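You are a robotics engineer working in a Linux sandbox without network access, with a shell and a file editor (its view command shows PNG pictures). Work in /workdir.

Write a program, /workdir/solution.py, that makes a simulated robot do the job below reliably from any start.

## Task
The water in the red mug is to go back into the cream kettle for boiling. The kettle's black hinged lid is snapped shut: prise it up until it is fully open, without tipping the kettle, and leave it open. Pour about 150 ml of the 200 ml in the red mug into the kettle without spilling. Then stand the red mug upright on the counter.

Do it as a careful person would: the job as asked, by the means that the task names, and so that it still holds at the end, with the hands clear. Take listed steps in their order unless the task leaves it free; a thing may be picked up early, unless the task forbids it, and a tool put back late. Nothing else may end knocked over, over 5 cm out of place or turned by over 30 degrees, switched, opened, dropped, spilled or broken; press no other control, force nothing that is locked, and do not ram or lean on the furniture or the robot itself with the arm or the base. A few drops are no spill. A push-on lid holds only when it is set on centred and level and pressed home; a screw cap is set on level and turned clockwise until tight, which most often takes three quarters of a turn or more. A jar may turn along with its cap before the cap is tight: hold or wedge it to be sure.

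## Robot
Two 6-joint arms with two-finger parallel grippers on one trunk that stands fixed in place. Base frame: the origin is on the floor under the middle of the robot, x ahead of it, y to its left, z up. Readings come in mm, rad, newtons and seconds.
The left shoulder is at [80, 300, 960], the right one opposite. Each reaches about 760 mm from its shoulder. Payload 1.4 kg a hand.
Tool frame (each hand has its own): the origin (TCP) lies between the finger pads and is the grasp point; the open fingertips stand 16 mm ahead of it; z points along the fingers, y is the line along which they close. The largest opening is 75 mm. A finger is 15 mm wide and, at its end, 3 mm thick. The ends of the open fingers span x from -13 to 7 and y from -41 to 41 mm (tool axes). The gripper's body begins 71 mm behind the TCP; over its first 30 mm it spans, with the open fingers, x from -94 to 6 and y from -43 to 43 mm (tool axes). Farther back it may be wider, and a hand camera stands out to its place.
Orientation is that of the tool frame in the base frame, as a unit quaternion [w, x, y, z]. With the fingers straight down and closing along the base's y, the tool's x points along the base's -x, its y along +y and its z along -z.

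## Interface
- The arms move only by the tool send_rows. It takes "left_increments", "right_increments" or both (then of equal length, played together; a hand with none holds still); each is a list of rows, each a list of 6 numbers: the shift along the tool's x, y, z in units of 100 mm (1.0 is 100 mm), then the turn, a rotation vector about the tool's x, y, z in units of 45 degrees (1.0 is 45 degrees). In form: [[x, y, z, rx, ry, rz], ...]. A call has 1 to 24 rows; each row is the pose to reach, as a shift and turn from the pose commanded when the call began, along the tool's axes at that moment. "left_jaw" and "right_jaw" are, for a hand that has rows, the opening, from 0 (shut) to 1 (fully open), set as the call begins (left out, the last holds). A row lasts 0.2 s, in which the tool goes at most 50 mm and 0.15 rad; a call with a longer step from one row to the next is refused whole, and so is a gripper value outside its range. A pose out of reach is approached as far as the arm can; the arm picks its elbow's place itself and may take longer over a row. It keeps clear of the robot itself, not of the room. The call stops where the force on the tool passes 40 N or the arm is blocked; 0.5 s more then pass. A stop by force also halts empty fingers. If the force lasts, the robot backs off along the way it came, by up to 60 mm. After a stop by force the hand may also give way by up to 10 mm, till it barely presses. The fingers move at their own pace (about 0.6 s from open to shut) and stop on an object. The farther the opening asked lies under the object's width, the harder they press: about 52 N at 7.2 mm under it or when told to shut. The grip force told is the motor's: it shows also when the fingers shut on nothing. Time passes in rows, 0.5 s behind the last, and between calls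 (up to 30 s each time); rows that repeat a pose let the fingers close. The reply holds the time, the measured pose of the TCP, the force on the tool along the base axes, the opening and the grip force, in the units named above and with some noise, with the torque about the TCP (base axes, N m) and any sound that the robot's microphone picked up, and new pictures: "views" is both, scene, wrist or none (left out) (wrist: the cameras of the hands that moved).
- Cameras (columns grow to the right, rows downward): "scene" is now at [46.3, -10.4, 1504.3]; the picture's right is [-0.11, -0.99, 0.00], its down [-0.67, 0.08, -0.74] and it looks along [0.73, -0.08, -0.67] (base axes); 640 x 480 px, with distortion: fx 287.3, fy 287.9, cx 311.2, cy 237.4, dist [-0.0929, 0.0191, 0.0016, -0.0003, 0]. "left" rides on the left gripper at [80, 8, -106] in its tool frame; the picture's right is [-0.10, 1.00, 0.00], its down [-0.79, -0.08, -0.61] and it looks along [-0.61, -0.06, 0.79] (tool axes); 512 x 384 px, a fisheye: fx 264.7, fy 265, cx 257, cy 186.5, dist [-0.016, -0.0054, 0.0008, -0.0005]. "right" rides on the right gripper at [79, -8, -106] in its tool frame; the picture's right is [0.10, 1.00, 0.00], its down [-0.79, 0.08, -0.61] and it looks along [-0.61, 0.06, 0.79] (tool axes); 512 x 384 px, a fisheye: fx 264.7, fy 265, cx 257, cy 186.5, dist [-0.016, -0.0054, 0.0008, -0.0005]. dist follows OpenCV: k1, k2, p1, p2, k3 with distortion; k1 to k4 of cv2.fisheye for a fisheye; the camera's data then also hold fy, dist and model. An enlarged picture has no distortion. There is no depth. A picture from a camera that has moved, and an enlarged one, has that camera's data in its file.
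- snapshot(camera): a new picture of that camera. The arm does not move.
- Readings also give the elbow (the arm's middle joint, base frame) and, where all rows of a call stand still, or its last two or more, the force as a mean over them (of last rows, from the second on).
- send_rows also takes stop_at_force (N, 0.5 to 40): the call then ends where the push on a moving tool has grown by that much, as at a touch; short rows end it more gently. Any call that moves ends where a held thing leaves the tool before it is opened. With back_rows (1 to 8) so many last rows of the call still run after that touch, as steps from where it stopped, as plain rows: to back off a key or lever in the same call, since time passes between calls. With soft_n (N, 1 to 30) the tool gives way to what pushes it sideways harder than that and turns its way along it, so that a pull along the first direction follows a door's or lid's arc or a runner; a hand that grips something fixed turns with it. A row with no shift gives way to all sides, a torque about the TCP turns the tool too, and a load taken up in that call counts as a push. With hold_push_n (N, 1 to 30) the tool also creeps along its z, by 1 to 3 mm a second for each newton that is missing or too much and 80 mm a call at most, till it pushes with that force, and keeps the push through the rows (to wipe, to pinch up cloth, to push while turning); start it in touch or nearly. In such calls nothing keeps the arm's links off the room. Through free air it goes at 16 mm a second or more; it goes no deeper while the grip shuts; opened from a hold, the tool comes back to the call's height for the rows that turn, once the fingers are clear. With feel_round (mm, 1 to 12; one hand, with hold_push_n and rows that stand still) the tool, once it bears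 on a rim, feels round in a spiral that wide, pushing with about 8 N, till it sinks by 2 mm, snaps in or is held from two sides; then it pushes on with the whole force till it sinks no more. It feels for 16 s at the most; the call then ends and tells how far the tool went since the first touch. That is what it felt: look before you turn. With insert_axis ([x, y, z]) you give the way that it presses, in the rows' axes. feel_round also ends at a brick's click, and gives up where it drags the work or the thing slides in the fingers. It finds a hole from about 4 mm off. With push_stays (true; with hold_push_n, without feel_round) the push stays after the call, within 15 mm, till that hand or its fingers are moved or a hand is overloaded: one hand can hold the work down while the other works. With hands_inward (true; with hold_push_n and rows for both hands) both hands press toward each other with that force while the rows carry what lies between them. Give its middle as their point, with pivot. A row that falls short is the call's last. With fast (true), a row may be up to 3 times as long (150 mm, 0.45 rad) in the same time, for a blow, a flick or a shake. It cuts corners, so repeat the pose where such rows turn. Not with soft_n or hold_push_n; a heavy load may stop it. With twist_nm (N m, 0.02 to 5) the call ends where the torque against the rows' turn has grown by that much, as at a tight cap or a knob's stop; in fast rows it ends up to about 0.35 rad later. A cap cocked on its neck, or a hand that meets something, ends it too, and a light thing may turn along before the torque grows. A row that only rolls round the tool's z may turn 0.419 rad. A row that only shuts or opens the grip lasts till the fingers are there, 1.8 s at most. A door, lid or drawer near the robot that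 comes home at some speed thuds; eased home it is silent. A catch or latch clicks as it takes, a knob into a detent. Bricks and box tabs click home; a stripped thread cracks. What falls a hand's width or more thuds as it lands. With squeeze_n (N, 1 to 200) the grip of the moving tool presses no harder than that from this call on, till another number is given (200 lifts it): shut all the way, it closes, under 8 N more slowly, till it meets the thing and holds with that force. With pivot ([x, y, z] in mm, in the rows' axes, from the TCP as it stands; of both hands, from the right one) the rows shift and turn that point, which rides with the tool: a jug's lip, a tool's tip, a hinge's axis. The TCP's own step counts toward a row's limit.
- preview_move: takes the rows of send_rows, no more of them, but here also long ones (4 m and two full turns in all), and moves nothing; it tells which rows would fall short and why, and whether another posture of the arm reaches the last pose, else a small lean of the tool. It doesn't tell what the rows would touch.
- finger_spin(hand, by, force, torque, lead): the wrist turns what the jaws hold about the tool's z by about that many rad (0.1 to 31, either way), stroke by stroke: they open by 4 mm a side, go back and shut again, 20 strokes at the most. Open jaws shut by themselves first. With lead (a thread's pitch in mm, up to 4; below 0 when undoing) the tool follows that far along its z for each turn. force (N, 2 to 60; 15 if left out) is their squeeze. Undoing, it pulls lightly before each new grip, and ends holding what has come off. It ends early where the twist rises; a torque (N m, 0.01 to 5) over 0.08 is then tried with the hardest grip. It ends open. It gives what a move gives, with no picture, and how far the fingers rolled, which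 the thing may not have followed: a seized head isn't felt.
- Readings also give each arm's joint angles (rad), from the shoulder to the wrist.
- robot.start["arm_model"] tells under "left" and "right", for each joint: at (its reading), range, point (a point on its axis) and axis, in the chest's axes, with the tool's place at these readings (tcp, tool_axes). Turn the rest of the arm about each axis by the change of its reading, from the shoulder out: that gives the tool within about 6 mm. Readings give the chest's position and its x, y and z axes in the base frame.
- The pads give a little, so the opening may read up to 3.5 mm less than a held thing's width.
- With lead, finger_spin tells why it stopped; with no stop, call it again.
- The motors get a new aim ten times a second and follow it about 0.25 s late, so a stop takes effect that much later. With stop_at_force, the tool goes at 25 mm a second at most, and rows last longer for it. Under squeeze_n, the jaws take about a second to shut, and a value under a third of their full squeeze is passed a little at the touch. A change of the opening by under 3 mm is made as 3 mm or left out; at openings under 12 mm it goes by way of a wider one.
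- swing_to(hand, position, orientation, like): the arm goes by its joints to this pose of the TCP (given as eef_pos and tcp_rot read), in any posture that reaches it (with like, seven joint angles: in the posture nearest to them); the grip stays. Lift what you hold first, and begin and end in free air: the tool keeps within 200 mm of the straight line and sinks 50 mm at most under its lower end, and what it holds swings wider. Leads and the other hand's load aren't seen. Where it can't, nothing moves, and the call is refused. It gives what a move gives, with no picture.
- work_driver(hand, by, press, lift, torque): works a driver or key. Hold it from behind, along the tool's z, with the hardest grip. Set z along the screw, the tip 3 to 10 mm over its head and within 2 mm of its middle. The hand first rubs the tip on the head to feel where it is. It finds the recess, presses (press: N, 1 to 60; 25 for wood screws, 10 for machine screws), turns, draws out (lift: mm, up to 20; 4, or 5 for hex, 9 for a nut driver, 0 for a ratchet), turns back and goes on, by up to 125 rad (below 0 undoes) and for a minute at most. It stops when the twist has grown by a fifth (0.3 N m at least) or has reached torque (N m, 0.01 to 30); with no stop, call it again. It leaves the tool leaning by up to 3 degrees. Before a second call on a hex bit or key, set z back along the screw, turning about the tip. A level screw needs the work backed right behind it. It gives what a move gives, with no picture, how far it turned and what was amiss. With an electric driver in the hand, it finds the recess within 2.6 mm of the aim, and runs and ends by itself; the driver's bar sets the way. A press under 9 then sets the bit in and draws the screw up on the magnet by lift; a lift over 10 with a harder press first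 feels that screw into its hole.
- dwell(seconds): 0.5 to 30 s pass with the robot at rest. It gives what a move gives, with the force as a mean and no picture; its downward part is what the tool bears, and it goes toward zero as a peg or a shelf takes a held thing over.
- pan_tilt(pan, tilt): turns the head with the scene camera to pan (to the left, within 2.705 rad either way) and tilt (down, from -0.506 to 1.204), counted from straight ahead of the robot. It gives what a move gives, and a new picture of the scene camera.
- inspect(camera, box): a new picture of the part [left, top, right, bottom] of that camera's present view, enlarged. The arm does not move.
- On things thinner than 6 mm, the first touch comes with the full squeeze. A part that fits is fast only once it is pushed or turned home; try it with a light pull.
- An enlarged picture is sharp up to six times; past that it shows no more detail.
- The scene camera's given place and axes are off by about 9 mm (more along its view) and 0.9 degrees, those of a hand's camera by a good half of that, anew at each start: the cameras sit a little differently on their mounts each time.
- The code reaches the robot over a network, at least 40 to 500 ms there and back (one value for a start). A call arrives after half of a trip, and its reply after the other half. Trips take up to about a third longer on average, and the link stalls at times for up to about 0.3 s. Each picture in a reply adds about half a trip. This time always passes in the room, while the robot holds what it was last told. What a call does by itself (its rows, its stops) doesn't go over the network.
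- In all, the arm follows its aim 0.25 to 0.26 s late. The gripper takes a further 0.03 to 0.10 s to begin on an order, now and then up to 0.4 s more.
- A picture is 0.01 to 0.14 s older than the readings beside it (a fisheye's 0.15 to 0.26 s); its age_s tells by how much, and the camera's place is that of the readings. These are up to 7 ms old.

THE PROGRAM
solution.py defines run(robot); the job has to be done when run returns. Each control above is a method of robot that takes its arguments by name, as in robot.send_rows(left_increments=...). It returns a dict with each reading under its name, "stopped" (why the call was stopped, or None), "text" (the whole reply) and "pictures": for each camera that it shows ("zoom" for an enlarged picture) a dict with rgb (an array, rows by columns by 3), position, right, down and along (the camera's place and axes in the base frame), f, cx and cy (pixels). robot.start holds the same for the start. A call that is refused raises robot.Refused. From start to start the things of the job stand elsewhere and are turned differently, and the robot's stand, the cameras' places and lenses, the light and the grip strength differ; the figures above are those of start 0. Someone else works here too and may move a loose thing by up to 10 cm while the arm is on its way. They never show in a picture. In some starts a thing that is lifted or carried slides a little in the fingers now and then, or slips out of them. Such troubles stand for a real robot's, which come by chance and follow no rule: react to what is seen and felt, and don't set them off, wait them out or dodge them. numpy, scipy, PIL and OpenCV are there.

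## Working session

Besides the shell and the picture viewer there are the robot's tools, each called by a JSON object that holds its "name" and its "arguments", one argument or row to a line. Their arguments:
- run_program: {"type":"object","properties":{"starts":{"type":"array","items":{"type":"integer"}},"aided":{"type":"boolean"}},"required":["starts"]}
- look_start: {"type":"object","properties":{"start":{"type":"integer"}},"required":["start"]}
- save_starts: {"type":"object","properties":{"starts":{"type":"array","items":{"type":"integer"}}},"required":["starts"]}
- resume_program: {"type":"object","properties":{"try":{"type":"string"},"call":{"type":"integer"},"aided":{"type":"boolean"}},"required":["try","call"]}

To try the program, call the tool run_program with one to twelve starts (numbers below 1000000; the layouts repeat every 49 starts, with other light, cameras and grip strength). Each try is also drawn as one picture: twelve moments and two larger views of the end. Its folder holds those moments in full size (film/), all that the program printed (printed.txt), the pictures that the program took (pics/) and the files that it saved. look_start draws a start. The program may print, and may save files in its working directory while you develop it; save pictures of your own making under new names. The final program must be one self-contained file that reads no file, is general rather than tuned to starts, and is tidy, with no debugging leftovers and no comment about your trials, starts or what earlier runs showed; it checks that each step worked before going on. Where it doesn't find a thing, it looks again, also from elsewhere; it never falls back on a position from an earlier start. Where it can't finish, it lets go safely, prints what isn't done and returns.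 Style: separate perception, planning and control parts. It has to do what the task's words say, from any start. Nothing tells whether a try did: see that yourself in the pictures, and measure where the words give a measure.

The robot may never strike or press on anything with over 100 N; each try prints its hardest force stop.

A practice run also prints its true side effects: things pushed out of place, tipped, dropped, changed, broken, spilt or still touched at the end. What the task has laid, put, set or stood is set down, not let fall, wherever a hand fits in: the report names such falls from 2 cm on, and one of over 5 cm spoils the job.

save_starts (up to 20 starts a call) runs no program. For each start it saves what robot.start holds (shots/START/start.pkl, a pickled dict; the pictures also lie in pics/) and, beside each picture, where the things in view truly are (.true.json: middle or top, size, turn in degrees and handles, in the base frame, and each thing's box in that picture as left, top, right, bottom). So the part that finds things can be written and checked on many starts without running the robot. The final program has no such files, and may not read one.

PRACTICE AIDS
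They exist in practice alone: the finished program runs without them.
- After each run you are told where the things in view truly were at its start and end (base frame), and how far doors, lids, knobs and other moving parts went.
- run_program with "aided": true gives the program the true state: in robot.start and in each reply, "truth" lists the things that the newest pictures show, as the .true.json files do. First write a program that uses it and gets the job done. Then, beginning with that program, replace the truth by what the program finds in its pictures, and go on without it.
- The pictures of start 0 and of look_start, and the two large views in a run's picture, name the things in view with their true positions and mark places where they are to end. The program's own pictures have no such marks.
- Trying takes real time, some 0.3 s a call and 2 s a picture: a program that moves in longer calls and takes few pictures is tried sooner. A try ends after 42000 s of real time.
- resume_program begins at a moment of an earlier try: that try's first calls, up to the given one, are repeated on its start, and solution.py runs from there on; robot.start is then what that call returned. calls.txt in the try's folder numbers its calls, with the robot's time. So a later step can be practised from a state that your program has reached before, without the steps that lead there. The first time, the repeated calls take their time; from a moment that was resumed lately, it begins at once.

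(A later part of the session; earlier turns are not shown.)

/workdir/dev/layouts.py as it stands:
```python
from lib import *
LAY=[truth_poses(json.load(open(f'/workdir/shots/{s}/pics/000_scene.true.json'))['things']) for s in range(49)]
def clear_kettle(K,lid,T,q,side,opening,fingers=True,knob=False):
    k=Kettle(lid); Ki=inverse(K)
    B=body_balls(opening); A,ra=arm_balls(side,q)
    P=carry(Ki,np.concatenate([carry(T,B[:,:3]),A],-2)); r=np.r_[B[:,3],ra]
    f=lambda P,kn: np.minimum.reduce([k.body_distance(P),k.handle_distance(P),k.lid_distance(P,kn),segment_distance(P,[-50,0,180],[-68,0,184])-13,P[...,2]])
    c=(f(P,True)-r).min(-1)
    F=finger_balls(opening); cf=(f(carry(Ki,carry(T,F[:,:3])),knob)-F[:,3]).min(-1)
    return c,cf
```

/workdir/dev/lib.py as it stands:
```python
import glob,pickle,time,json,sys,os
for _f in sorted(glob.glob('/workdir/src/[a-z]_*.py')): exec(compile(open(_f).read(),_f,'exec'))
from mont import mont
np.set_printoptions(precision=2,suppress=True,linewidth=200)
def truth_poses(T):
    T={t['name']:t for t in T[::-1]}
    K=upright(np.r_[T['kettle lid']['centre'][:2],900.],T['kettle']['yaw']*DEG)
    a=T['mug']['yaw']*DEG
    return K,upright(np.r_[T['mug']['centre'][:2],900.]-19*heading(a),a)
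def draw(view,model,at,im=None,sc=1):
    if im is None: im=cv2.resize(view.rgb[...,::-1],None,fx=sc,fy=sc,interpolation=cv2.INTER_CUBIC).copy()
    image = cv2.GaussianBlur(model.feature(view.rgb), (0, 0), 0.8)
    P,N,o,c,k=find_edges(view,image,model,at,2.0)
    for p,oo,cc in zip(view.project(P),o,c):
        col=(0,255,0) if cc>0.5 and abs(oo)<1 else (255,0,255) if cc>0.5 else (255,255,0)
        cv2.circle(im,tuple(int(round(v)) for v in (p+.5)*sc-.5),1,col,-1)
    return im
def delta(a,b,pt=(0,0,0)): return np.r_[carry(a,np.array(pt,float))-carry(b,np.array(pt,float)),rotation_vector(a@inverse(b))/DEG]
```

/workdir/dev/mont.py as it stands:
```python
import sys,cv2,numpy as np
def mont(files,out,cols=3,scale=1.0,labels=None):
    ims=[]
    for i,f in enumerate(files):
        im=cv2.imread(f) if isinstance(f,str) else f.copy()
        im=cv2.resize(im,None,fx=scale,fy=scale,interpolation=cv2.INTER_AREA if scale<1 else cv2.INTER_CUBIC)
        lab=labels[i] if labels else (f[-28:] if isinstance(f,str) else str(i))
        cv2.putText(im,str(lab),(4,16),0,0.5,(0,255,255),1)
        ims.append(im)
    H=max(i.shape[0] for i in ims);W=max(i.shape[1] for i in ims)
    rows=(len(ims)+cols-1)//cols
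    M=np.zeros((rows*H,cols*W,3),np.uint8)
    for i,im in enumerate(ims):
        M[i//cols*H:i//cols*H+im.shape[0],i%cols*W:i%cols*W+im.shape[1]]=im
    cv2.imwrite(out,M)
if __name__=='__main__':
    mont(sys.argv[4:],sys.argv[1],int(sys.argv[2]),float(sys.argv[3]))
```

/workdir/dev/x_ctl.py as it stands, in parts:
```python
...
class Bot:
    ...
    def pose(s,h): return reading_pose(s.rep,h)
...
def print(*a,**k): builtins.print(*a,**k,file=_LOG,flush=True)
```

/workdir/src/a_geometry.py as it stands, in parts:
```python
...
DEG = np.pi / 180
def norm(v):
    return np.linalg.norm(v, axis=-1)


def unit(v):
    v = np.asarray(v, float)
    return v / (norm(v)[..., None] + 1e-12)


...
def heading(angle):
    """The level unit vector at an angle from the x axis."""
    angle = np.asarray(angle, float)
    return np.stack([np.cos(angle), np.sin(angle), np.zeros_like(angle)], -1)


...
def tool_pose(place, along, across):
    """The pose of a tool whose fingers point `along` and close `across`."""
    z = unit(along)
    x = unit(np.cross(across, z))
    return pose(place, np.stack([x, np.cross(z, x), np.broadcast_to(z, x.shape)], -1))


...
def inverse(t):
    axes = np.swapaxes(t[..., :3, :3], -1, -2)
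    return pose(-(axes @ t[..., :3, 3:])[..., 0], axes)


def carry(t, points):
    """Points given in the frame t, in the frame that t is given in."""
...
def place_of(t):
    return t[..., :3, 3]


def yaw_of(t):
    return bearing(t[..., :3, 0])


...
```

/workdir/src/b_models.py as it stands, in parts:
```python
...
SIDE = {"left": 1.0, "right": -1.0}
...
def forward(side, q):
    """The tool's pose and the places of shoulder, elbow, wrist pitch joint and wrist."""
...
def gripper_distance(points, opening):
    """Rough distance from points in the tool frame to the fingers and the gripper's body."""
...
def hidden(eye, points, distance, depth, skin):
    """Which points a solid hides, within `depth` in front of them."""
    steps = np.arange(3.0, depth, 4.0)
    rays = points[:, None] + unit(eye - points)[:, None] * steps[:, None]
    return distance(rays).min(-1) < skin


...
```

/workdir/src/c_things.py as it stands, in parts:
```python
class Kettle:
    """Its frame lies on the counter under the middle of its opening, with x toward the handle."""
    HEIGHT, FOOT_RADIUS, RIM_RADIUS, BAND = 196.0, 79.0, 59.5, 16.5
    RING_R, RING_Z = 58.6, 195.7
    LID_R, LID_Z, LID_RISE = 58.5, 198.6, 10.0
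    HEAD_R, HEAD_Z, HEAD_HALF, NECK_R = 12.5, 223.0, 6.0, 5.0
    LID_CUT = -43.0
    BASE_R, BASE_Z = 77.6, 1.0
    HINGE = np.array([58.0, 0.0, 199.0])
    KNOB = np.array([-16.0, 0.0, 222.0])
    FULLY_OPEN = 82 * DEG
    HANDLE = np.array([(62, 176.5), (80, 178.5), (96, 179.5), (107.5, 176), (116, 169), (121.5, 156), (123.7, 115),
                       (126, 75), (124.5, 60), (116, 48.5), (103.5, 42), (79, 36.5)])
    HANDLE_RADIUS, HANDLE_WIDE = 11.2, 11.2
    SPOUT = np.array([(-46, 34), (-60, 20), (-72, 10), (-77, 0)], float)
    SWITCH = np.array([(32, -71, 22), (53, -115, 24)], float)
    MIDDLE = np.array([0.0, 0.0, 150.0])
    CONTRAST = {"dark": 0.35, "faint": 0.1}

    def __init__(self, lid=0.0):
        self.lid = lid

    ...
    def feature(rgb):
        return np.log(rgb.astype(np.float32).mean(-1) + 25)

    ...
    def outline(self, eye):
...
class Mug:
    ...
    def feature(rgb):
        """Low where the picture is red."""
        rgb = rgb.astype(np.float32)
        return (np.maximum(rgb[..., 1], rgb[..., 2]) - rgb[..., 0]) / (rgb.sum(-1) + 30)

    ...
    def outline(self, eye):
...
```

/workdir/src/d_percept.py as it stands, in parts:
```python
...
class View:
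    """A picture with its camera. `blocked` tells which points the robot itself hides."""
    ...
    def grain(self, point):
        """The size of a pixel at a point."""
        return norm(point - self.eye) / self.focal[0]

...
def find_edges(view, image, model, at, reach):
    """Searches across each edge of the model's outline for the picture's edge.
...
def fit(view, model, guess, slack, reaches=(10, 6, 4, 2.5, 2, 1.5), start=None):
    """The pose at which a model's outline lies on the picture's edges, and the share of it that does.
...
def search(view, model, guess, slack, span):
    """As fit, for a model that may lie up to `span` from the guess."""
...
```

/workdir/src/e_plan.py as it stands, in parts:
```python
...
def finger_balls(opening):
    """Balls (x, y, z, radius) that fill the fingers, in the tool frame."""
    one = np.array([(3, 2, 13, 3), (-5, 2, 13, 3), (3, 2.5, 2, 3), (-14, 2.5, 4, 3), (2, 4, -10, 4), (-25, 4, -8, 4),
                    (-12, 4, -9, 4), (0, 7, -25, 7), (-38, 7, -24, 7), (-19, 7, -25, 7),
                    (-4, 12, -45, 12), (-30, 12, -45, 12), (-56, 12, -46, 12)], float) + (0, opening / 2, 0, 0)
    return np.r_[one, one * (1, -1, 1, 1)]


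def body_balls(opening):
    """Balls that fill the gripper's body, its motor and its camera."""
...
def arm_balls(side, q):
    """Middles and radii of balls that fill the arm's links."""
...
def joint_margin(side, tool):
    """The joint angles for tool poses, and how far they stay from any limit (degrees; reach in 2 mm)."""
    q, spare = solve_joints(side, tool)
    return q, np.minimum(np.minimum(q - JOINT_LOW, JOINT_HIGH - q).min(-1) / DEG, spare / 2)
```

{"name": "run_program", "arguments": {
  "starts": [12,6,29],
  "aided": true
}}

```text
start 12: the program ran to its end; ended at 172 s after 65 calls; force stops 0; side effects: none; picture: runs/016_start12/film.png
truly, at the start (base frame, mm): kettle lid middle [493.0, 74.0, 1099.0], turned to -0.0 degrees (shut 0.0, open 82.0); mug middle [409.0, -200.0, 947.0], turned 93.0 degrees; kettle middle [509.0, 97.0, 998.0], turned 55.0 degrees; tea counter top [560.0, -150.0, 900.0], turned -90.0 degrees; sponge middle [500.0, 380.0, 916.0]; kettle switch middle [602.0, 60.0, 922.0], turned to -0.0 degrees (shut 0.0, open 14.0); left tea cupboard door middle [395.0, 245.0, 477.0], turned to 0.0 degrees (shut 0.0, open 100.0); middle tea cupboard door middle [395.0, -230.0, 477.0], turned to 0.0 degrees (shut 0.0, open 100.0)
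truly, at the end (base frame, mm): kettle lid middle [493.0, 74.0, 1099.0], turned to -0.0 degrees (shut 0.0, open 82.0); mug middle [409.0, -200.0, 947.0], turned 93.0 degrees; kettle middle [509.0, 97.0, 998.0], turned 55.0 degrees; tea counter top [560.0, -150.0, 900.0], turned -90.0 degrees; sponge middle [500.0, 380.0, 916.0]
truly, parts that move: kettle lid turns from 0 (shut) to 82 (open) degrees: -0 at the start, -0 to -0 on the way, -0 at the end; kettle switch turns from 0 (shut) to 14 (open) degrees: -0 at the start, -0 to -0 on the way, -0 at the end; left tea cupboard door turns from 0 (shut) to 100 (open) degrees: 0 at the start, 0 to 0 on the way, 0 at the end; middle tea cupboard door turns from 0 (shut) to 100 (open) degrees: 0 at the start, 0 to 0 on the way, 0 at the end

start 6: the program ran to its end; ended at 139 s after 65 calls; force stops 0; side effects: none; picture: runs/016_start6/film.png
truly, at the start (base frame, mm): kettle lid middle [498.0, 212.0, 1099.0], turned to -0.0 degrees (shut 0.0, open 82.0); mug middle [507.0, -141.0, 947.0], turned -66.0 degrees; kettle middle [499.0, 184.0, 998.0], turned -87.0 degrees; tea counter top [560.0, 50.0, 900.0], turned -90.0 degrees; kettle switch middle [404.0, 154.0, 922.0], turned to -0.0 degrees (shut 0.0, open 14.0); sponge middle [500.0, 580.0, 916.0]; mug middle [687.0, -220.0, 947.0], turned 38.0 degrees; parts carton middle [548.0, -294.0, 533.0], turned -93.0 degrees; mug middle [687.0, 100.0, 947.0], turned 136.0 degrees; left tea cupboard door middle [395.0, 445.0, 477.0], turned to 0.0 degrees (shut 0.0, open 100.0)
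truly, at the end (base frame, mm): kettle lid middle [498.0, 212.0, 1099.0], turned to -0.0 degrees (shut 0.0, open 82.0); mug middle [507.0, -141.0, 947.0], turned -66.0 degrees; kettle middle [499.0, 184.0, 998.0], turned -87.0 degrees; tea counter top [560.0, 50.0, 900.0], turned -90.0 degrees; sponge middle [500.0, 580.0, 916.0]; kettle switch middle [404.0, 154.0, 922.0], turned to -0.0 degrees (shut 0.0, open 14.0)
truly, parts that move: kettle lid turns from 0 (shut) to 82 (open) degrees: -0 at the start, -0 to -0 on the way, -0 at the end; kettle switch turns from 0 (shut) to 14 (open) degrees: -0 at the start, -0 to -0 on the way, -0 at the end; left tea cupboard door turns from 0 (shut) to 100 (open) degrees: 0 at the start, 0 to 0 on the way, 0 at the end

start 29: the program ran to its end; ended at 164 s after 63 calls; force stops 0; side effects: none; picture: runs/016_start29/film.png
truly, at the start (base frame, mm): kettle lid middle [531.0, 119.0, 1099.0], turned to -0.0 degrees (shut 0.0, open 82.0); mug middle [385.0, -111.0, 947.0], turned -87.0 degrees; kettle middle [507.0, 105.0, 998.0], turned -149.0 degrees; tea counter top [510.0, 50.0, 900.0], turned -90.0 degrees; kettle switch middle [437.0, 175.0, 922.0], turned to -0.0 degrees (shut 0.0, open 14.0); sponge middle [450.0, 580.0, 916.0]
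truly, at the end (base frame, mm): kettle lid middle [531.0, 119.0, 1099.0], turned to -0.0 degrees (shut 0.0, open 82.0); mug middle [385.0, -111.0, 947.0], turned -87.0 degrees; kettle middle [507.0, 105.0, 998.0], turned -149.0 degrees; tea counter top [510.0, 50.0, 900.0], turned -90.0 degrees; sponge middle [450.0, 580.0, 916.0]; kettle switch middle [437.0, 175.0, 922.0], turned to -0.0 degrees (shut 0.0, open 14.0)
truly, parts that move: kettle lid turns from 0 (shut) to 82 (open) degrees: -0 at the start, -0 to -0 on the way, -0 at the end; kettle switch turns from 0 (shut) to 14 (open) degrees: -0 at the start, -0 to -0 on the way, -0 at the end
```

```bash
cd /workdir; cat > dev/jm.py <<'E'
from lib import *
from scipy.optimize import least_squares
def grav(side,q):
    T,J=forward(side,q); sh,el,kn,wr=J
    ms=[(1.5,(sh+el)/2,2),(1.0,(el+kn)/2,3),(0.45,(kn+wr)/2,4),(0.4,wr,5),(0.7,carry(T,[-35,0,-90]),6)]
    ac=heading(q[0]+np.pi/2); link=unit(wr-kn); x5=np.cross(link,ac)
    axes=[(Z,sh),(ac,sh),(ac,el),(ac,kn),(x5,wr),(T[:3,2],wr)]
    return np.array([sum(m*9.8*np.cross(p-o,-Z)@a/1000 for m,p,k in ms if k>i) for i,(a,o) in enumerate(axes)])
def jac(side,q):
    T=forward(side,q)[0]; return np.array([delta(forward(side,q+e*1e-4)[0],T)/1e-4*DEG for e in np.eye(6)]).T
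def sets(pat):
    for f in sorted(glob.glob(pat)):
        L=pickle.load(open(f,'rb'))
        for side in SIDE:
            E=[e for e in L if e.get('side')==side and e['sc']>0.72]
            if len(E)>4: yield f,side,E
if __name__=='__main__':
  W=np.r_[1,1,1,2.5,2.5,2.5]
  for f,side,E in sets('runs/016_*/log.pkl'):
    y=np.concatenate([W*delta(e['read']@e['off'],e['read']) for e in E]); Js=[W[:,None]*jac(side,e['q']) for e in E]
    G=[grav(side,e['q']) for e in E]
    A=dict(off=np.concatenate(Js),sag=np.concatenate([J[:,1:]*g[1:] for J,g in zip(Js,G)]),back=np.concatenate([J*np.sign(e['dq']) for J,e in zip(Js,E)]),
           gain=np.concatenate([J*e['q'] for J,e in zip(Js,E)]), base=np.concatenate([np.r_[np.eye(3),np.zeros((3,3))] for e in E]),
           tool=np.concatenate([W[:,None]*np.block([[e['read'][:3,:3],np.zeros((3,3))],[np.zeros((3,3)),e['read'][:3,:3]]]) for e in E]))
    print(f,side,len(E),'raw',np.sqrt((y.reshape(-1,6)**2).mean(0))/W)
    for ks in (['off'],['off','sag'],['off','back'],['off','gain'],['off','base'],['off','tool'],['off','sag','back']):
        M=np.concatenate([A[k] for k in ks],1); p=np.linalg.solve(M.T@M+np.eye(M.shape[1])*1.0,M.T@y); r=y-M@p
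        print('  ',ks,(np.sqrt((r.reshape(-1,6)**2).mean(0)*len(y)/(len(y)-len(p)))/W).round(1),p.round(1))
E
dev/r jm
```

```text
runs/016_start12/log.pkl left 12 raw [25.08  7.08 18.64  0.95  5.28  1.48]
   ['off'] [ 9.5 10.8  5.2  1.3  1.5  1.5] [-5.5 -4.6  2.2 -2.1  5.5  1.3]
   ['off', 'sag'] [8.8 8.1 3.6 1.9 1.1 1.7] [-5.8 -6.1 -3.5  0.2  7.2  1.   0.5  1.  -1.6 10.6 -0.6]
   ['off', 'back'] [ 9.5 11.1  5.3  1.3  1.6  1.6] [-5.  -4.4  1.8 -1.9  4.9  1.3  1.1  0.2  0.7  0.4  1.2 -0. ]
   ['off', 'gain'] [6.4 6.2 3.9 0.8 1.3 2.1] [-0.5 -3.2 -0.4 -0.6  3.6  1.2  5.8  4.9  1.5 -1.2  1.8  0.8]
   ['off', 'base'] [6.6 6.9 3.7 1.  1.  1.4] [ -3.2  -1.4   0.9  -4.3   3.6   2.4 -19.5   6.2   2.2]
   ['off', 'tool'] [5.6 5.7 2.  0.9 1.2 1.6] [ -3.9  -2.4   1.7  -3.4   3.4   1.7   4.1   2.3 -16.9  -0.9   0.1  -0. ]
   ['off', 'sag', 'back'] [9.  8.1 3.4 2.  1.  1.8] [-5.4 -6.6 -2.1  0.6  6.7  0.7  0.7  0.7 -2.  10.5 -0.7  1.1 -0.4  0.3  0.   1.5 -0.1]
runs/016_start12/log.pkl right 5 raw [ 7.58  8.31 15.24  3.26  0.65  2.39]
   ['off'] [7.1 7.3 3.8 0.9 0.6 2.6] [-0.3 -0.   1.9  0.2 -1.2 -2.5]
   ['off', 'sag'] [7.9 8.2 3.  1.  0.8 2.9] [-0.3  0.2 -1.   0.1 -1.3 -2.6 -0.   0.5  0.  -1.3  1.5]
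   ['off', 'back'] [8.  6.8 1.9 1.3 0.6 2.9] [-0.4  0.5  1.2  1.  -0.4 -2.7 -0.6  0.4  0.8  0.6 -0.1 -0.9]
   ['off', 'gain'] [7.8 7.9 2.5 1.3 0.6 2.8] [ 0.3  0.4 -1.3 -0.1 -1.  -2.5 -1.   0.6  1.5  1.  -0.6 -1.1]
   ['off', 'base'] [7.5 7.4 3.4 0.9 0.6 2.8] [ 0.2 -0.5  2.3  0.2 -1.4 -2.3  4.1 -1.1  0.4]
   ['off', 'tool'] [5.7 5.8 3.6 1.6 0.5 2.1] [-0.3 -0.7  3.1 -0.6 -1.3 -1.4 -6.  -0.2  1.1 -0.6  1.4 -1.2]
   ['off', 'sag', 'back'] [9.2 8.  1.3 1.5 1.  3.4] [-0.3  0.5 -0.6  0.4 -0.4 -2.6  0.   0.3  0.5  0.6  0.3 -0.7  0.3  0.7  0.7 -0.2 -0.8]
runs/016_start29/log.pkl left 17 raw [13.23  6.67  4.52  3.74  0.94  1.34]
   ['off'] [6.6 8.7 2.4 1.1 1.  1. ] [ 1.  -3.3  3.4 -1.7 -2.7 -1.9]
   ['off', 'sag'] [5.9 6.8 1.9 1.6 1.4 1.3] [ 1.  -4.6  1.2 -2.4 -2.5 -1.9  0.3  0.4  1.   6.8 -0.4]
   ['off', 'back'] [6.  8.9 2.9 1.2 1.1 0.9] [ 1.2 -3.4  3.4 -1.6 -2.9 -1.9  0.7  0.3  0.2 -0.1  0.7  0.2]
   ['off', 'gain'] [4.3 4.9 2.8 0.8 1.  1.3] [ 2.8 -2.6  1.8 -2.1 -3.  -2.   4.2  3.2  1.1  0.6  2.   0.6]
   ['off', 'base'] [3.5 5.  2.4 1.1 1.  0.7] [  0.1  -0.6   2.   -3.   -2.3  -2.3 -12.2  10.9   1.2]
   ['off', 'tool'] [3.2 5.1 2.4 0.8 0.8 0.9] [  0.8  -1.5   2.7  -2.2  -2.3  -1.    3.1   0.  -11.6   0.6  -1.   -1. ]
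   ['off', 'sag', 'back'] [5.5 6.8 2.2 1.7 1.4 1.4] [ 1.2 -4.2  2.2 -1.9 -2.8 -1.8  0.2  0.2  0.5  7.5  0.   0.7  0.2  0.2 -0.1  1.3  0.1]
runs/016_start29/log.pkl right 9 raw [ 4.77 12.94 19.61  2.32  5.74  1.08]
   ['off'] [5.9 2.6 2.9 0.9 1.1 1. ] [-2.8 -0.1  2.3  1.5  4.1  2.7]
   ['off', 'sag'] [6.  2.5 3.  1.1 1.2 1.1] [-2.8 -0.5  1.5  2.   4.2  2.7  0.   0.1 -0.5  1.9  0.6]
   ['off', 'back'] [6.1 2.7 3.1 1.  1.2 1.1] [-2.7 -0.2  2.2  1.6  4.   2.6  0.2  0.3  0.3  0.1  0.2 -0.2]
   ['off', 'gain'] [5.3 2.4 3.  0.8 1.  1.1] [-3.7 -0.1 -0.5 -0.1  3.8  2.7  1.6  1.6  1.8  2.6  1.  -0.2]
   ['off', 'base'] [5.4 2.3 2.9 1.  1.1 0.9] [-2.2  0.5  1.3  1.6  3.7  3.  -0.3 -5.2 -2.1]
   ['off', 'tool'] [5.1 2.2 2.4 0.8 0.9 1.1] [-2.5  0.8  1.4  1.8  3.7  1.6  1.8  0.5 -4.8 -0.2 -1.   1.2]
   ['off', 'sag', 'back'] [6.3 2.7 3.2 1.1 1.3 1.2] [-2.8 -0.4  1.4  2.2  4.1  2.6  0.   0.1 -0.5  1.6  0.3  0.2  0.3  0.3  0.1  0.3 -0.1]
runs/016_start6/log.pkl left 14 raw [ 8.95  9.2  17.59  3.18  5.09  1.16]
   ['off'] [9.9 7.  3.7 1.1 1.  1.7] [ 1.3  2.  -0.4  4.  -1.  -1.6]
   ['off', 'sag'] [9.9 6.5 3.5 1.1 1.3 1.9] [ 1.4  2.1  0.2  1.8 -1.1 -1.6 -0.  -0.1  1.9 -3.7 -0.8]
   ['off', 'back'] [8.9 6.2 4.4 1.2 1.2 1.9] [ 1.1  2.2 -0.7  4.1 -1.  -1.3 -1.8 -0.1 -0.3 -0.2 -1.8  0.1]
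   ['off', 'gain'] [8.2 4.  3.6 1.4 1.3 2.2] [ 0.7  1.6  2.2  7.  -1.2 -1.3 -3.7 -1.9 -1.9 -2.8 -2.2 -0.6]
   ['off', 'base'] [7.2 3.1 3.7 0.7 0.9 1.3] [-0.5  0.2 -0.2  5.5 -0.6 -2.6 14.4  6.5 -3.5]
   ['off', 'tool'] [8.2 3.5 4.1 0.7 1.1 1.6] [ 0.9  1.1 -1.2  5.6 -0.8 -0.4 -0.7  1.6 11.   0.8 -0.3 -1.7]
   ['off', 'sag', 'back'] [8.1 5.4 4.1 1.4 1.3 2.2] [ 1.1  2.3 -0.1  0.6 -0.9 -1.4  0.  -0.1  3.4 -5.2 -1.7 -2.1 -0.1 -0.   0.2 -2.5  0.1]
runs/016_start6/log.pkl right 9 raw [6.62 6.98 7.64 1.06 1.37 1.89]
   ['off'] [3.9 3.2 2.8 0.7 0.9 0.5] [ 0.1 -1.9  3.5 -1.5 -0.9  2.1]
   ['off', 'sag'] [3.8 2.9 2.5 0.9 1.  0.5] [ 0.  -2.3  2.   0.1 -0.7  2.1  0.   0.3 -1.3  3.   0.5]
   ['off', 'back'] [3.5 2.9 2.8 0.8 0.9 0.5] [ 0.1 -2.   3.6 -1.6 -1.2  2.1  0.3 -0.1 -0.1  0.2  0.  -0.1]
   ['off', 'gain'] [2.9 1.5 2.9 0.7 0.7 0.5] [-1.4 -2.   2.9 -1.7 -1.3  2.   2.3  1.   0.4  0.6  1.  -0.2]
   ['off', 'base'] [3.2 2.1 2.6 0.7 0.9 0.4] [-0.2 -0.7  1.8 -1.2 -0.8  2.  -5.9 -2.7 -2. ]
   ['off', 'tool'] [2.1 2.6 2.3 0.8 0.8 0.7] [ 0.4 -0.9  2.4 -1.4 -1.2  1.7  2.2  1.7 -5.3  0.1 -0.4  0.4]
   ['off', 'sag', 'back'] [3.7 3.  2.6 1.  0.9 0.6] [ 0.  -2.6  1.7 -0.4 -1.   2.1  0.1  0.3 -1.   0.9  0.2  0.3 -0.2 -0.1  0.2  0.1 -0.1]
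```

```bash
cd /workdir; cat > dev/jm2.py <<'E'
from jm import *
W=np.r_[1,1,1,2.,2.,1.5]
def jac2(side,q,pt):
    T=forward(side,q)[0]; return np.array([delta(forward(side,q+e*1e-4)[0],T,pt)/1e-4*DEG for e in np.eye(6)]).T
for f,side,E in sets('runs/016_*/log.pkl'):
    if len(E)<9: continue
    pts=[carry(inverse(e['read']@e['off'])@e['W'],[0,0,190]) for e in E]
    y=np.concatenate([W*delta(e['read']@e['off'],e['read'],p) for e,p in zip(E,pts)]); Js=[W[:,None]*jac2(side,e['q'],p) for e,p in zip(E,pts)]
    G=[grav(side,e['q']) for e in E]
    def toolJ(e,p):
        R=e['read'][:3,:3]; return W[:,None]*np.block([[R,np.cross(R.T,R@p).T*DEG*.3],[np.zeros((3,3)),R*.3]])
    A=dict(off=np.concatenate(Js),sag=np.concatenate([J[:,1:]*g[1:] for J,g in zip(Js,G)]),back=np.concatenate([J*np.sign(e['dq']) for J,e in zip(Js,E)]),
           gback=np.concatenate([J[:,1:]*np.tanh(g[1:]/.05) for J,g in zip(Js,G)]),
           gain=np.concatenate([J*e['q'] for J,e in zip(Js,E)]), base=np.concatenate([np.r_[np.eye(3),np.zeros((3,3))]*3 for e in E]),
           tool=np.concatenate([toolJ(e,p)*3 for e,p in zip(E,pts)]),
           depth=np.concatenate([np.r_[e['read'][:3,:3]@(p-(80,0,-106))/100,0,0,0][:,None] for e,p in zip(E,pts)]))
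    print(f,side,len(E),'raw',np.sqrt((y.reshape(-1,6)**2).mean(0))/W)
    for ks in (['off'],['off','depth'],['off','depth','sag'],['off','depth','back'],['off','depth','gback'],['off','depth','gain'],['off','depth','base'],['off','depth','tool']):
        M=np.concatenate([A[k] for k in ks],1); p=np.linalg.solve(M.T@M+np.eye(M.shape[1])*1.0,M.T@y); r=y-M@p
        print('  ',ks,(np.sqrt((r.reshape(-1,6)**2).mean(0)*len(y)/(len(y)-len(p)))/W).round(1),p.round(1))
E
dev/r jm2
```

```text
runs/016_start12/log.pkl left 12 raw [19.61  8.06 33.07  0.95  5.28  1.48]
   ['off'] [13.1  9.   5.4  1.4  0.9  1.7] [-3.7 -5.4  2.7 -2.6  3.1  2. ]
   ['off', 'depth'] [6.1 3.8 4.  0.8 1.1 1.6] [-2.6 -2.   0.9 -3.5  2.2  2.6 -5.9]
   ['off', 'depth', 'sag'] [6.4 3.9 4.1 0.8 1.  1.7] [-2.8 -2.6  1.5 -2.9  2.5  2.5 -5.8  0.1 -0.1 -0.6  0.1  0.4]
   ['off', 'depth', 'back'] [6.4 3.8 3.9 0.8 1.1 1.7] [-2.4 -1.8  0.5 -3.2  1.8  2.6 -5.9  0.5  0.4  0.8  0.4  0.7 -0.5]
   ['off', 'depth', 'gback'] [6.3 3.8 4.2 0.8 1.1 1.7] [-2.6 -1.1  0.6 -1.8  2.2  3.  -5.9 -1.1  0.6 -1.8 -0.   0.8]
   ['off', 'depth', 'gain'] [6.2 3.2 3.1 0.8 0.8 1.8] [-1.2 -3.2  4.8 -2.9  1.6  3.  -5.   1.8  0.6 -1.3 -1.5  1.1 -0.5]
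   ['off', 'depth', 'base'] [6.4 2.8 2.6 0.8 0.9 1.2] [-1.2 -0.7  0.4 -4.6  2.   3.1 -3.3 -6.1 -0.4  0.8]
   ['off', 'depth', 'tool'] [6.1 1.9 3.8 0.9 1.2 1.6] [-2.5 -1.5  0.9 -3.6  2.1  1.3 -4.1 -0.4 -0.2 -3.1 -1.5  0.3  1.2]
runs/016_start29/log.pkl left 17 raw [14.02  5.74  8.16  3.74  0.94  1.34]
   ['off'] [5.8 7.4 2.4 1.  1.  1.1] [ 0.7 -3.   2.4 -0.8 -2.4 -2.5]
   ['off', 'depth'] [2.8 3.1 3.3 1.  1.3 1. ] [ 0.7 -1.1  1.  -0.9 -2.5 -2.3 -3.3]
   ['off', 'depth', 'sag'] [2.8 3.2 2.7 1.1 1.2 1. ] [ 0.7 -1.5  3.2 -2.6 -2.5 -2.2 -3.4  0.1 -0.3  1.4 -0.1  0.4]
   ['off', 'depth', 'back'] [3.  3.1 3.  1.  1.1 1. ] [ 0.9 -1.2  1.4 -1.2 -2.7 -2.3 -3.3  0.3  0.1  0.2  0.3  0.5 -0.2]
   ['off', 'depth', 'gback'] [2.9 3.1 3.4 1.1 1.2 1. ] [ 0.7 -0.6  0.5 -0.4 -2.5 -2.2 -3.3 -0.6  0.5 -0.4  0.   0.5]
   ['off', 'depth', 'gain'] [3.1 2.5 2.3 0.9 0.8 1.1] [ 1.7 -2.1  2.  -2.3 -2.7 -2.2 -2.   2.2  1.4  0.4  0.9  1.3  0.1]
   ['off', 'depth', 'base'] [2.9 2.5 2.4 1.  1.1 0.8] [ 0.2 -0.   0.4 -1.6 -2.5 -2.4 -1.2 -3.3  3.2 -0.1]
   ['off', 'depth', 'tool'] [3.  2.8 2.6 0.8 0.9 1. ] [ 0.8 -0.9  1.2 -1.1 -2.4 -1.3 -3.9  0.3 -0.3  0.2  0.2 -1.2 -1.1]
runs/016_start29/log.pkl right 9 raw [ 8.06 10.61 25.15  2.32  5.74  1.08]
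   ['off'] [3.1 2.2 1.  0.9 1.1 1. ] [-2.5 -0.3  1.8  1.9  3.8  2.9]
   ['off', 'depth'] [2.7 1.5 1.3 1.  1.1 1. ] [-2.3  0.3  1.3  1.8  3.7  3.  -1. ]
   ['off', 'depth', 'sag'] [2.8 1.6 1.1 1.  1.2 1. ] [-2.3  0.5  1.4  1.2  3.6  3.  -1.  -0.  -0.   0.6  0.1  0.5]
   ['off', 'depth', 'back'] [2.9 0.9 0.8 1.  1.  1.1] [-2.1  0.8  1.   1.7  3.5  2.9 -1.7  0.2  0.2  0.2 -0.   0.6 -0.3]
   ['off', 'depth', 'gback'] [2.8 1.4 1.3 1.  1.1 1.1] [-2.3  0.1  0.7  0.9  3.7  2.9 -0.8  0.1  0.7  0.9  0.1  0.5]
   ['off', 'depth', 'gain'] [2.9 1.5 0.9 0.8 0.9 1.1] [-3.   0.1  0.3  0.7  3.3  3.  -0.6  1.2  0.6  1.   1.4  1.  -0.4]
   ['off', 'depth', 'base'] [2.8 1.4 1.4 1.  1.1 0.9] [-1.9  0.5  1.2  1.7  3.6  3.1 -0.8  0.6 -1.4 -0. ]
   ['off', 'depth', 'tool'] [3.1 1.2 0.9 0.8 0.9 1.1] [-2.2  0.8  0.7  2.2  3.6  1.7 -0.9  0.8  0.1 -0.5  0.  -1.   1.5]
runs/016_start6/log.pkl left 14 raw [ 9.56  9.46 28.82  3.18  5.09  1.16]
   ['off'] [8.5 5.9 2.5 0.7 0.8 1.8] [ 0.6  2.1 -0.6  4.  -0.5 -2.5]
   ['off', 'depth'] [7.  3.9 2.2 0.7 0.8 1.8] [ 0.6  0.7 -0.1  4.8 -0.5 -2.5  3.2]
   ['off', 'depth', 'sag'] [6.3 4.6 2.  0.9 1.  1.8] [ 0.8 -0.  -1.3  2.8 -0.7 -2.4  3.9  0.1  0.2  2.2  1.5 -0.1]
   ['off', 'depth', 'back'] [6.9 3.4 2.5 0.7 0.9 1.9] [ 0.6  1.3 -0.9  5.2 -0.6 -2.3  2.9 -0.8 -0.1 -0.  -0.2 -0.8  0. ]
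   ['off', 'depth', 'gback'] [6.9 4.3 2.3 0.8 0.8 1.9] [ 0.6  0.2 -0.1  2.6 -0.5 -2.5  3.8  0.2 -0.1  2.6  0.3  0.2]
   ['off', 'depth', 'gain'] [5.9 3.4 1.7 1.  1.1 1.9] [ 0.4  0.9  1.3  9.  -0.7 -2.2  3.  -1.6 -0.7 -1.5 -3.3 -1.7 -0.9]
   ['off', 'depth', 'base'] [6.3 2.8 1.7 0.7 0.8 1.3] [-0.3  0.  -1.   6.2 -0.8 -2.7 -0.5  6.1  1.6 -2.5]
   ['off', 'depth', 'tool'] [7.3 2.7 2.7 0.7 0.9 1.6] [ 0.6  1.1 -1.1  5.3 -0.6 -1.2  3.   1.2  0.8  0.8  0.6 -0.1 -1.3]
runs/016_start6/log.pkl right 9 raw [2.42 9.09 4.99 1.06 1.37 1.89]
   ['off'] [3.5 2.3 2.4 0.8 0.9 0.7] [-0.2 -1.6  2.4 -0.7 -0.6  1.6]
   ['off', 'depth'] [1.5 1.3 2.4 0.8 0.9 0.8] [ 0.1 -0.4  1.3 -0.6 -0.7  1.7 -1.8]
   ['off', 'depth', 'sag'] [1.6 1.4 2.5 0.9 1.  0.8] [ 0.1 -0.4  0.9 -0.8 -0.7  1.7 -1.7 -0.   0.1  0.1  0.7  0.3]
   ['off', 'depth', 'back'] [1.5 1.4 2.6 0.9 0.9 0.9] [ 0.1 -0.4  1.4 -0.8 -0.7  1.6 -1.9  0.  -0.1 -0.1  0.1  0.1 -0.2]
   ['off', 'depth', 'gback'] [1.3 1.4 2.5 0.9 0.9 0.8] [ 0.  -0.4  0.8 -0.3 -0.6  1.6 -1.4 -0.4  0.8 -0.3  0.3  0.3]
   ['off', 'depth', 'gain'] [1.4 1.1 2.5 0.8 0.7 0.7] [-0.9 -1.   1.5 -0.7 -1.1  1.7 -0.9  1.3  0.4  0.2  0.2  0.7 -0.2]
   ['off', 'depth', 'base'] [1.4 1.1 2.5 0.7 0.9 0.5] [-0.5  0.1  0.3 -0.3 -0.5  1.6 -1.3 -2.1  0.1 -1. ]
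   ['off', 'depth', 'tool'] [1.4 1.6 1.1 0.8 0.7 0.9] [ 0.1 -0.3  1.2 -0.7 -0.9  1.1 -1.7  0.4  0.8 -0.2 -0.1 -0.6  0.8]
```

```bash
cd /workdir; cat > dev/shape2.py <<'E'
from lib import *
def blocker(T,w): return lambda eye,P: hidden(carry(inverse(T),eye),carry(inverse(T),P),lambda p:gripper_distance(p,w),400,3)
def refit(cls,data,names,iters=3,prior=1.0,make=None):
    """data: list of [view,model,pose,slack]; names: (attr,index or None)"""
    def get(n,i): v=getattr(cls,n); return v if i is None else v[i]
    def put(n,i,x):
        if i is None: setattr(cls,n,x)
        else: getattr(cls,n)[i]=x
    p0=np.array([get(*n) for n in names],float)
    for it in range(iters):
        H=np.zeros((len(names),)*2); g=np.zeros(len(names)); scs=[]; rs=[]
        for d in data:
            v,model,at,slack,guess=d; at,sc=fit(v,model,guess,slack,(4,2.5,2,1.5),at); d[2]=at; scs.append(sc)
            image=cv2.GaussianBlur(model.feature(v.rgb),(0,0),0.8)
            P,N,o,c,k=find_edges(v,image,model,at,2.5)
            if sc<0.6: continue
            sig=max(0.25,0.5*v.grain(P.mean(0))); w=c**2/(1+(o/(2*sig))**2)**2/sig**2; rs.append(np.median(np.abs(o))/v.grain(P.mean(0)))
            eye=carry(inverse(at),v.eye); J=[]
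            P0,N0,_=model.outline(eye); P0=carry(at,P0); dist=norm(P-v.eye)
            for n in names:
                x=get(*n); put(*n,x+0.2); Q,NQ,_=model.outline(eye); put(*n,x); Q=carry(at,Q); NQ=NQ@at[:3,:3].T
                D=norm(Q[None]-P[:,None])+5*(1-N@NQ.T); j=D.argmin(1)
                Qp=v.eye+unit(Q[j]-v.eye)*dist[:,None]; dd=((Qp-P)*N).sum(-1)/0.2
                J.append(np.where((D.min(1)<1.5)&(np.abs(dd)<1.5),dd,0))
            J=np.array(J).T; mid=carry(at,model.MIDDLE); A=np.c_[N,np.cross(P-mid,N)]
            AA=A.T@(w[:,None]*A)+np.diag(1/np.square(slack)); AJ=A.T@(w[:,None]*J); Ao=A.T@(w*o)
            H+=J.T@(w[:,None]*J)-AJ.T@np.linalg.solve(AA,AJ); g+=J.T@(w*o)-AJ.T@np.linalg.solve(AA,Ao)
        p=np.array([get(*n) for n in names],float); pr=np.array([prior]*len(p)) if np.isscalar(prior) else np.array(prior)
        dp=np.linalg.solve(H/20+np.diag(1/pr**2),g/20-(p-p0)/pr**2)
        for n,x in zip(names,p+dp): put(*n,x)
        print('iter',it,'score',np.mean(scs).round(3),'res px',np.mean(rs).round(3),'step',np.abs(dp).max().round(2))
    for n in dict.fromkeys(n for n,i in names): print(n,np.round(getattr(cls,n),1).tolist())
def wrist_data(pats,name,model):
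    out=[]
    for pat in pats:
      for f in sorted(glob.glob(pat)):
        for e in pickle.load(open(f,'rb')):
            if e.get('model')==name and e.get('sc',0)>0.68:
                T=e['read']@e['off']; v=View(e['pic'],T@inverse(e['mount'])@inverse(e['read']),blocker(T,e['width']))
                out.append([v,model,e['W'],(25,25,25,.06,.06,.06),e['W']])
    return out
if __name__=='__main__':
    D=wrist_data(['runs/016_*/log.pkl','runs/013_*/log.pkl'],'Kettle',Kettle()); print(len(D))
    for f in sorted(glob.glob('runs/008_*/log.pkl')):
        L=pickle.load(open(f,'rb')); K,M=truth_poses(L['truth'])
        for k in ('kettle','lid'):
            v=View(L[k]); at,sc=search(v,Kettle(),K,(12,12,12,.02,.02,.02),30); D.append([v,Kettle(),at,(12,12,12,.02,.02,.02),K])
    names=[(n,None) for n in 'RIM_RADIUS BAND RING_R RING_Z LID_R LID_Z LID_RISE HEAD_R HEAD_Z HEAD_HALF NECK_R BASE_R BASE_Z HANDLE_RADIUS HANDLE_WIDE FOOT_RADIUS'.split()]+[('KNOB',0)]
    names+=[('HANDLE',(i,j)) for i in range(12) for j in range(2)]
    refit(Kettle,D,names,3,[1.0]*16+[.5]+[1.0]*24)
E
time dev/r shape2
```

```text
103
iter 0 score 0.8 res px 0.397 step 0.89
iter 1 score 0.809 res px 0.351 step 0.48
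iter 2 score 0.814 res px 0.335 step 0.26
RIM_RADIUS 59.6
BAND 16.2
RING_R 58.6
RING_Z 195.8
LID_R 58.7
LID_Z 198.7
LID_RISE 8.9
HEAD_R 11.7
HEAD_Z 221.6
HEAD_HALF 5.7
NECK_R 4.9
BASE_R 78.3
BASE_Z 1.9
HANDLE_RADIUS 11.1
HANDLE_WIDE 11.0
FOOT_RADIUS 79.4
KNOB [-14.4, 0.0, 222.0]
HANDLE [[61.9, 176.7], [80.0, 178.6], [95.6, 179.7], [107.1, 176.5], [116.5, 168.5], [121.8, 156.3], [124.1, 115.0], [126.5, 75.0], [124.7, 59.9], [116.0, 48.3], [103.6, 42.1], [78.8, 36.1]]
real	2m32.583s
user	2m29.469s
sys	0m0.650s
```

```bash
cd /workdir; python3 - <<'E'
s=open('src/c_things.py').read()
s=s.replace("196.0, 79.0, 59.5, 16.5","196.0, 79.3, 59.6, 16.2").replace("58.6, 195.7","58.6, 195.8").replace("58.5, 198.6, 10.0","58.7, 198.7, 8.8").replace("12.5, 223.0, 6.0, 5.0","11.7, 221.5, 5.7, 4.9").replace("77.6, 1.0","78.3, 1.9").replace("[-16.0, 0.0, 222.0]","[-14.5, 0.0, 221.5]")
s=s.replace("""[(62, 176.5), (80, 178.5), (96, 179.5), (107.5, 176), (116, 169), (121.5, 156), (123.7, 115),
                       (126, 75), (124.5, 60), (116, 48.5), (103.5, 42), (79, 36.5)]""","""[(62, 176.7), (80, 178.6), (95.6, 179.7), (107.1, 176.5), (116.5, 168.5), (121.8, 156.3),
                       (124.1, 115), (126.5, 75), (124.7, 60), (116, 48.3), (103.6, 42.1), (79, 36.1)]""").replace("11.2, 11.2","11.1, 11.0")
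open('src/c_things.py','w').write(s)
E
cat > dev/t6.py <<'E'
from shape2 import *
for s in (3,45,6,5,9):
  for e in pickle.load(open(f'runs/013_start{s}/log.pkl','rb'))[:4]:
    T=e['read']@e['off']; v=View(e['pic'],T@inverse(e['mount'])@inverse(e['read']),blocker(T,e['width']))
    F,sc=fit(v,Kettle(),e['W'],(25,25,25,.06,.06,.06),(4,2.5,2,1.5,1.5,1.5))
    off=inverse(e['read'])@e['W']@inverse(F)@T
    kn=carry(inverse(e['read']@off)@e['W'],Kettle.KNOB)
    print(s,round(sc,2),delta(e['read']@off,e['read'],kn),kn,(e['q']/DEG).round(0))
for s in range(0,49,8):
    p=pickle.load(open(f'shots/{s}/start.pkl','rb'))['pictures']['scene']; print(p['f'],p['cx'],p['cy'],p.get('dist'))
E
dev/r t6
```

```text
3 0.81 [-9.38  1.05  6.31 -1.65 -0.93  0.41] [ 26.34   1.29 128.71] [-47. -25. 108.  28.  43. -14.]
3 0.89 [-7.11  0.31  4.15 -1.41 -1.06  1.16] [ 8.49  2.43 61.37] [-39. -15. 109.  17.  37. -11.]
3 0.91 [-6.1  -1.18  3.69 -1.29 -0.95  1.31] [ 7.86  2.41 23.61] [-34. -10. 107.  12.  31.  -9.]
3 0.84 [-3.09  1.71  4.55 -2.11 -1.02  1.81] [ 4.28 -2.02 -8.23] [-31.  -6. 107.   8.  27.  -7.]
45 0.82 [-11.33  -3.37   0.89   2.59   0.28  -0.69] [ 16.85   0.56 125.43] [-37. -12. 100.  21.  37. -11.]
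45 0.88 [-7.94 -2.47  0.47  2.27  0.08 -1.41] [10.74 -1.19 62.44] [-30.  -5. 101.  11.  28. -11.]
45 0.92 [-4.47 -1.33  0.76  2.14  0.13 -2.18] [11.5   0.45 22.24] [-28.   3.  96.   8.  27. -11.]
45 0.8 [-3.09 -3.6   0.53  2.42  0.21 -1.92] [ 1.76  3.18 -8.07] [-26.   8.  94.   6.  27. -10.]
6 0.87 [  3.73   4.21 -34.31  -0.25   4.91  -0.  ] [ -6.29  -1.75 102.93] [-26. -27. 110.  25.  28.  -8.]
6 0.93 [  6.05   1.61 -32.44  -0.77   5.31  -0.33] [10.67  1.08 65.32] [-21. -24. 113.  12.  22.  -5.]
6 0.92 [  9.41   1.66 -29.21  -1.16   5.31  -0.83] [ 9.12 -0.67 22.37] [-18. -17. 112.   6.  21.  -3.]
6 0.82 [ 12.9    0.81 -25.67  -0.8    5.18  -0.99] [ 5.95  2.86 -7.43] [-17. -12. 111.   3.  20.  -3.]
5 0.81 [-17.61  -4.11  20.86   0.25  -2.62   0.97] [ 38.55   3.31 138.68] [-53. -38. 112.  41.  51. -20.]
5 0.85 [-15.27  -2.95  18.62   0.66  -3.21   0.39] [12.   -2.61 63.38] [-33. -34. 121.  24.  31. -12.]
5 0.86 [-12.1   -3.68  17.01   0.8   -3.42  -1.07] [ 7.29 -0.34 23.51] [-29. -28. 121.  18.  27. -11.]
5 0.76 [-13.48  -3.4   14.52   0.62  -2.84   0.04] [ 2.14 -0.01 -6.43] [-26. -22. 120.  13.  25. -10.]
9 0.81 [-15.1   -9.73  18.7   -3.83  -1.83  -1.12] [ 33.45  14.17 136.82] [-51.   7.  82.  20.  36. -11.]
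9 0.89 [-11.86  -8.47  15.08  -3.6   -2.36   0.34] [12.15  2.27 60.9 ] [-46.  20.  72.  19.  35.  -9.]
9 0.96 [-9.78 -6.72 13.92 -3.34 -2.46  1.01] [ 7.88 -0.4  21.69] [-43.  27.  66.  19.  31.  -8.]
9 0.85 [-11.25  -4.48  12.25  -2.86  -2.08   0.06] [ 2.91 -0.63 -5.07] [-41.  32.  61.  19.  28.  -7.]
287.3 311.2 237.4 [-0.09  0.02  0.   -0.    0.  ]
327.6 311.2 237.4 [-0.09  0.02  0.   -0.    0.  ]
337.4 311.2 237.4 [-0.09  0.02  0.   -0.    0.  ]
349.7 311.2 237.4 [-0.09  0.02  0.   -0.    0.  ]
317.2 311.2 237.4 [-0.09  0.02  0.   -0.    0.  ]
316.1 311.2 237.4 [-0.09  0.02  0.   -0.    0.  ]
290.1 311.2 237.4 [-0.09  0.02  0.   -0.    0.  ]
```

```bash
cd /workdir; cat > dev/s3.py <<'E'
from layouts import *
def hold_poses():
    out=[]
    for p,t in (((92,0,179.5),X),((113,0,172),unit([.75,0,-.66])),((122.5,0,145),-Z),((124,0,115),-Z),((126,0,85),-Z)):
        al,ga,sg=[a.ravel() for a in np.meshgrid(np.arange(0,360,15)*DEG,np.arange(-60,61,15)*DEG,(1,-1),indexing='ij')]
        n=np.cross(t,Y); c=np.cos(al)[:,None]*Y+np.sin(al)[:,None]*n
        a=np.cos(ga)[:,None]*np.cross(t,c)*sg[:,None]+np.sin(ga)[:,None]*t
        out.append(tool_pose(p,a,c)@pose((10,0,10)))
    return np.concatenate(out)
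def knob_poses():
    az,pit=[a.ravel() for a in np.meshgrid(np.arange(0,360,10)*DEG,np.arange(0,65,7.5)*DEG,indexing='ij')]
    along=heading(az)*np.cos(pit)[:,None]-np.sin(pit)[:,None]*Z
    return tool_pose(Kettle.KNOB,along,heading(az+np.pi/2))@pose((1,0,-6)),az,pit
H=hold_poses(); G,az,pit=knob_poses()
def balls(side,T,q,w):
    B=np.r_[body_balls(w),finger_balls(w)[[0,4,10,12,13,17,23,25]]]; A,ra=arm_balls(side,q)
    return np.concatenate([carry(T,B[:,:3]),A],-2),np.r_[B[:,3],ra]
class KB(Kettle):
    def handle_distance(s,p): return np.full(p.shape[:-1],99.)
for s,(K,M) in enumerate(LAY):
    out=[]
    for hold,lift in (('right','left'),('left','right')):
        T=K@H; q,m=joint_margin(hold,T); m=np.minimum(m,joint_margin(hold,T@pose((0,0,-50)))[1]+2); ok=m>0; T,q,m=T[ok],q[ok],m[ok]
        if not ok.any(): out.append('no hold'.ljust(30)); continue
        c,cf=clear_kettle(K,0,T,q,hold,45); P,r=balls(hold,T,q,45); c=np.minimum(c,(P[...,2]-r).min(-1)-915)
        sh=np.minimum.reduce([m,c/2,cf*2])
        TL=K@G; ql,ml=joint_margin(lift,TL); ml=np.minimum(ml,joint_margin(lift,pose((0,0,20))@TL)[1]); cl,_=clear_kettle(K,0,TL,ql,lift,45); sl=np.minimum(ml,cl)
        i=np.argsort(-sh)[:60]; j=np.argsort(-sl)[:40]
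        PL,rl=balls(lift,TL[j],ql[j],45)
        d=(norm(P[i][:,None,:,None]-PL[None,:,None])-r[:,None]-rl).min((-1,-2))
        sc=np.minimum(np.minimum(sh[i][:,None],sl[j]),d/2)
        out.append(f'hold {hold} {sh.max():4.0f} lift {sl.max():4.0f} both {sc.max():4.0f}')
    print(s,place_of(K)[:2],round(yaw_of(K)/DEG),*out,sep='\t')
E
time dev/r s3
```

```text
0	[580. 157.]	127	hold right    6 lift   33 both    6	hold left   19 lift   18 both   18
1	[446.  49.]	115	hold right   11 lift   43 both    6	hold left   19 lift   45 both   19
2	[541. 171.]	120	hold right    3 lift   41 both    3	hold left   19 lift   25 both   19
3	[464. 148.]	88	hold right   -2 lift   50 both   -2	hold left   18 lift   37 both   18
4	[541. 279.]	-78	hold right   14 lift   46 both   14	hold left   13 lift  -14 both  -14
5	[401. 175.]	-89	hold right   19 lift   50 both   19	hold left   13 lift   31 both   13
6	[498. 212.]	-87	hold right   18 lift   51 both   18	hold left   14 lift   16 both   -0
7	[551. 188.]	-2	hold right  -37 lift   51 both  -37	hold left   -2 lift   22 both   -2
8	[544. 208.]	121	hold right    0 lift   42 both    0	hold left   19 lift   15 both   15
9	[545. -31.]	77	hold right    3 lift   33 both    3	hold left   18 lift   44 both   18
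10	[516. 146.]	-56	hold right   14 lift   51 both   14	hold left    8 lift   27 both    1
11	[542. 172.]	100	hold right  -12 lift   42 both  -12	hold left   18 lift   28 both   18
12	[493.  74.]	55	hold right  -12 lift   46 both  -12	hold left   14 lift   44 both   14
13	[565.  78.]	103	hold right    6 lift   34 both    4	hold left   19 lift   32 both   19
14	[576.  90.]	54	hold right  -25 lift   39 both  -25	hold left   11 lift   31 both   11
15	[535. 145.]	7	hold right  -21 lift   51 both  -21	hold left    2 lift   29 both    2
16	[581.  45.]	95	hold right    3 lift   33 both    3	hold left   18 lift   34 both   18
17	[544. 193.]	83	no hold                       	hold left   14 lift   23 both   14
18	[525. 163.]	-173	hold right   19 lift   41 both   19	hold left   19 lift   17 both   17
19	[598. 156.]	134	hold right    7 lift   32 both    7	hold left   19 lift   11 both   11
20	[581.  94.]	143	hold right   14 lift   31 both   14	hold left   19 lift   22 both   19
21	[547. 150.]	80	hold right  -25 lift   43 both  -25	hold left   15 lift   29 both   15
22	[556. 123.]	90	hold right  -12 lift   40 both  -12	hold left   18 lift   29 both   18
23	[597. 210.]	178	hold right   17 lift   31 both   17	hold left   19 lift   -9 both   -9
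24	[569. 244.]	-175	hold right   17 lift   37 both   17	hold left   19 lift  -11 both  -11
25	[609. 172.]	-101	hold right   18 lift   38 both   18	hold left   11 lift   -2 both   -7
26	[499. 187.]	-96	hold right   19 lift   49 both   19	hold left   14 lift   17 both    3
27	[551.  63.]	101	hold right    6 lift   34 both    6	hold left   19 lift   34 both   19
28	[464. 196.]	-77	hold right   18 lift   52 both   18	hold left   12 lift   24 both    7
29	[531. 119.]	-149	hold right   19 lift   41 both   19	hold left   19 lift   21 both   15
30	[564. 144.]	98	hold right  -12 lift   39 both  -12	hold left   18 lift   28 both   18
31	[536. 295.]	-132	hold right   18 lift   42 both   18	hold left   19 lift  -21 both  -21
32	[559. 178.]	69	no hold                       	hold left   14 lift   23 both   14
33	[526. 219.]	-128	hold right   19 lift   43 both   19	hold left   18 lift    5 both    0
34	[589. 116.]	-79	hold right   17 lift   41 both   17	hold left    8 lift   18 both    3
35	[554. 135.]	82	hold right  -21 lift   42 both  -21	hold left   16 lift   29 both   16
36	[512.  57.]	19	hold right  -12 lift   47 both  -12	hold left    8 lift   44 both    8
37	[566. 143.]	33	no hold                       	hold left    8 lift   28 both    8
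38	[507. 163.]	-73	hold right   18 lift   50 both   18	hold left   11 lift   24 both    4
39	[597. 110.]	-48	hold right    7 lift   44 both    7	hold left   -2 lift   23 both   -2
40	[539. 282.]	102	no hold                       	hold left   18 lift   -6 both   -6
41	[562. 184.]	-162	hold right   18 lift   40 both   18	hold left   19 lift    9 both    9
42	[505. 152.]	56	hold right  -25 lift   46 both  -25	hold left   13 lift   35 both   13
43	[519. 122.]	135	hold right   11 lift   40 both   10	hold left   19 lift   30 both   19
44	[569. 167.]	2	no hold                       	hold left   -2 lift   23 both   -2
45	[538. 119.]	-89	hold right   18 lift   46 both   18	hold left   11 lift   24 both    5
46	[581.  12.]	68	hold right  -12 lift   32 both  -12	hold left   14 lift   37 both   14
47	[604. 123.]	90	hold right  -21 lift   34 both  -21	hold left   18 lift   22 both   18
48	[541. 193.]	-153	hold right   19 lift   41 both   19	hold left   19 lift   11 both   10
real	0m13.025s
user	0m11.564s
sys	0m1.330s
```

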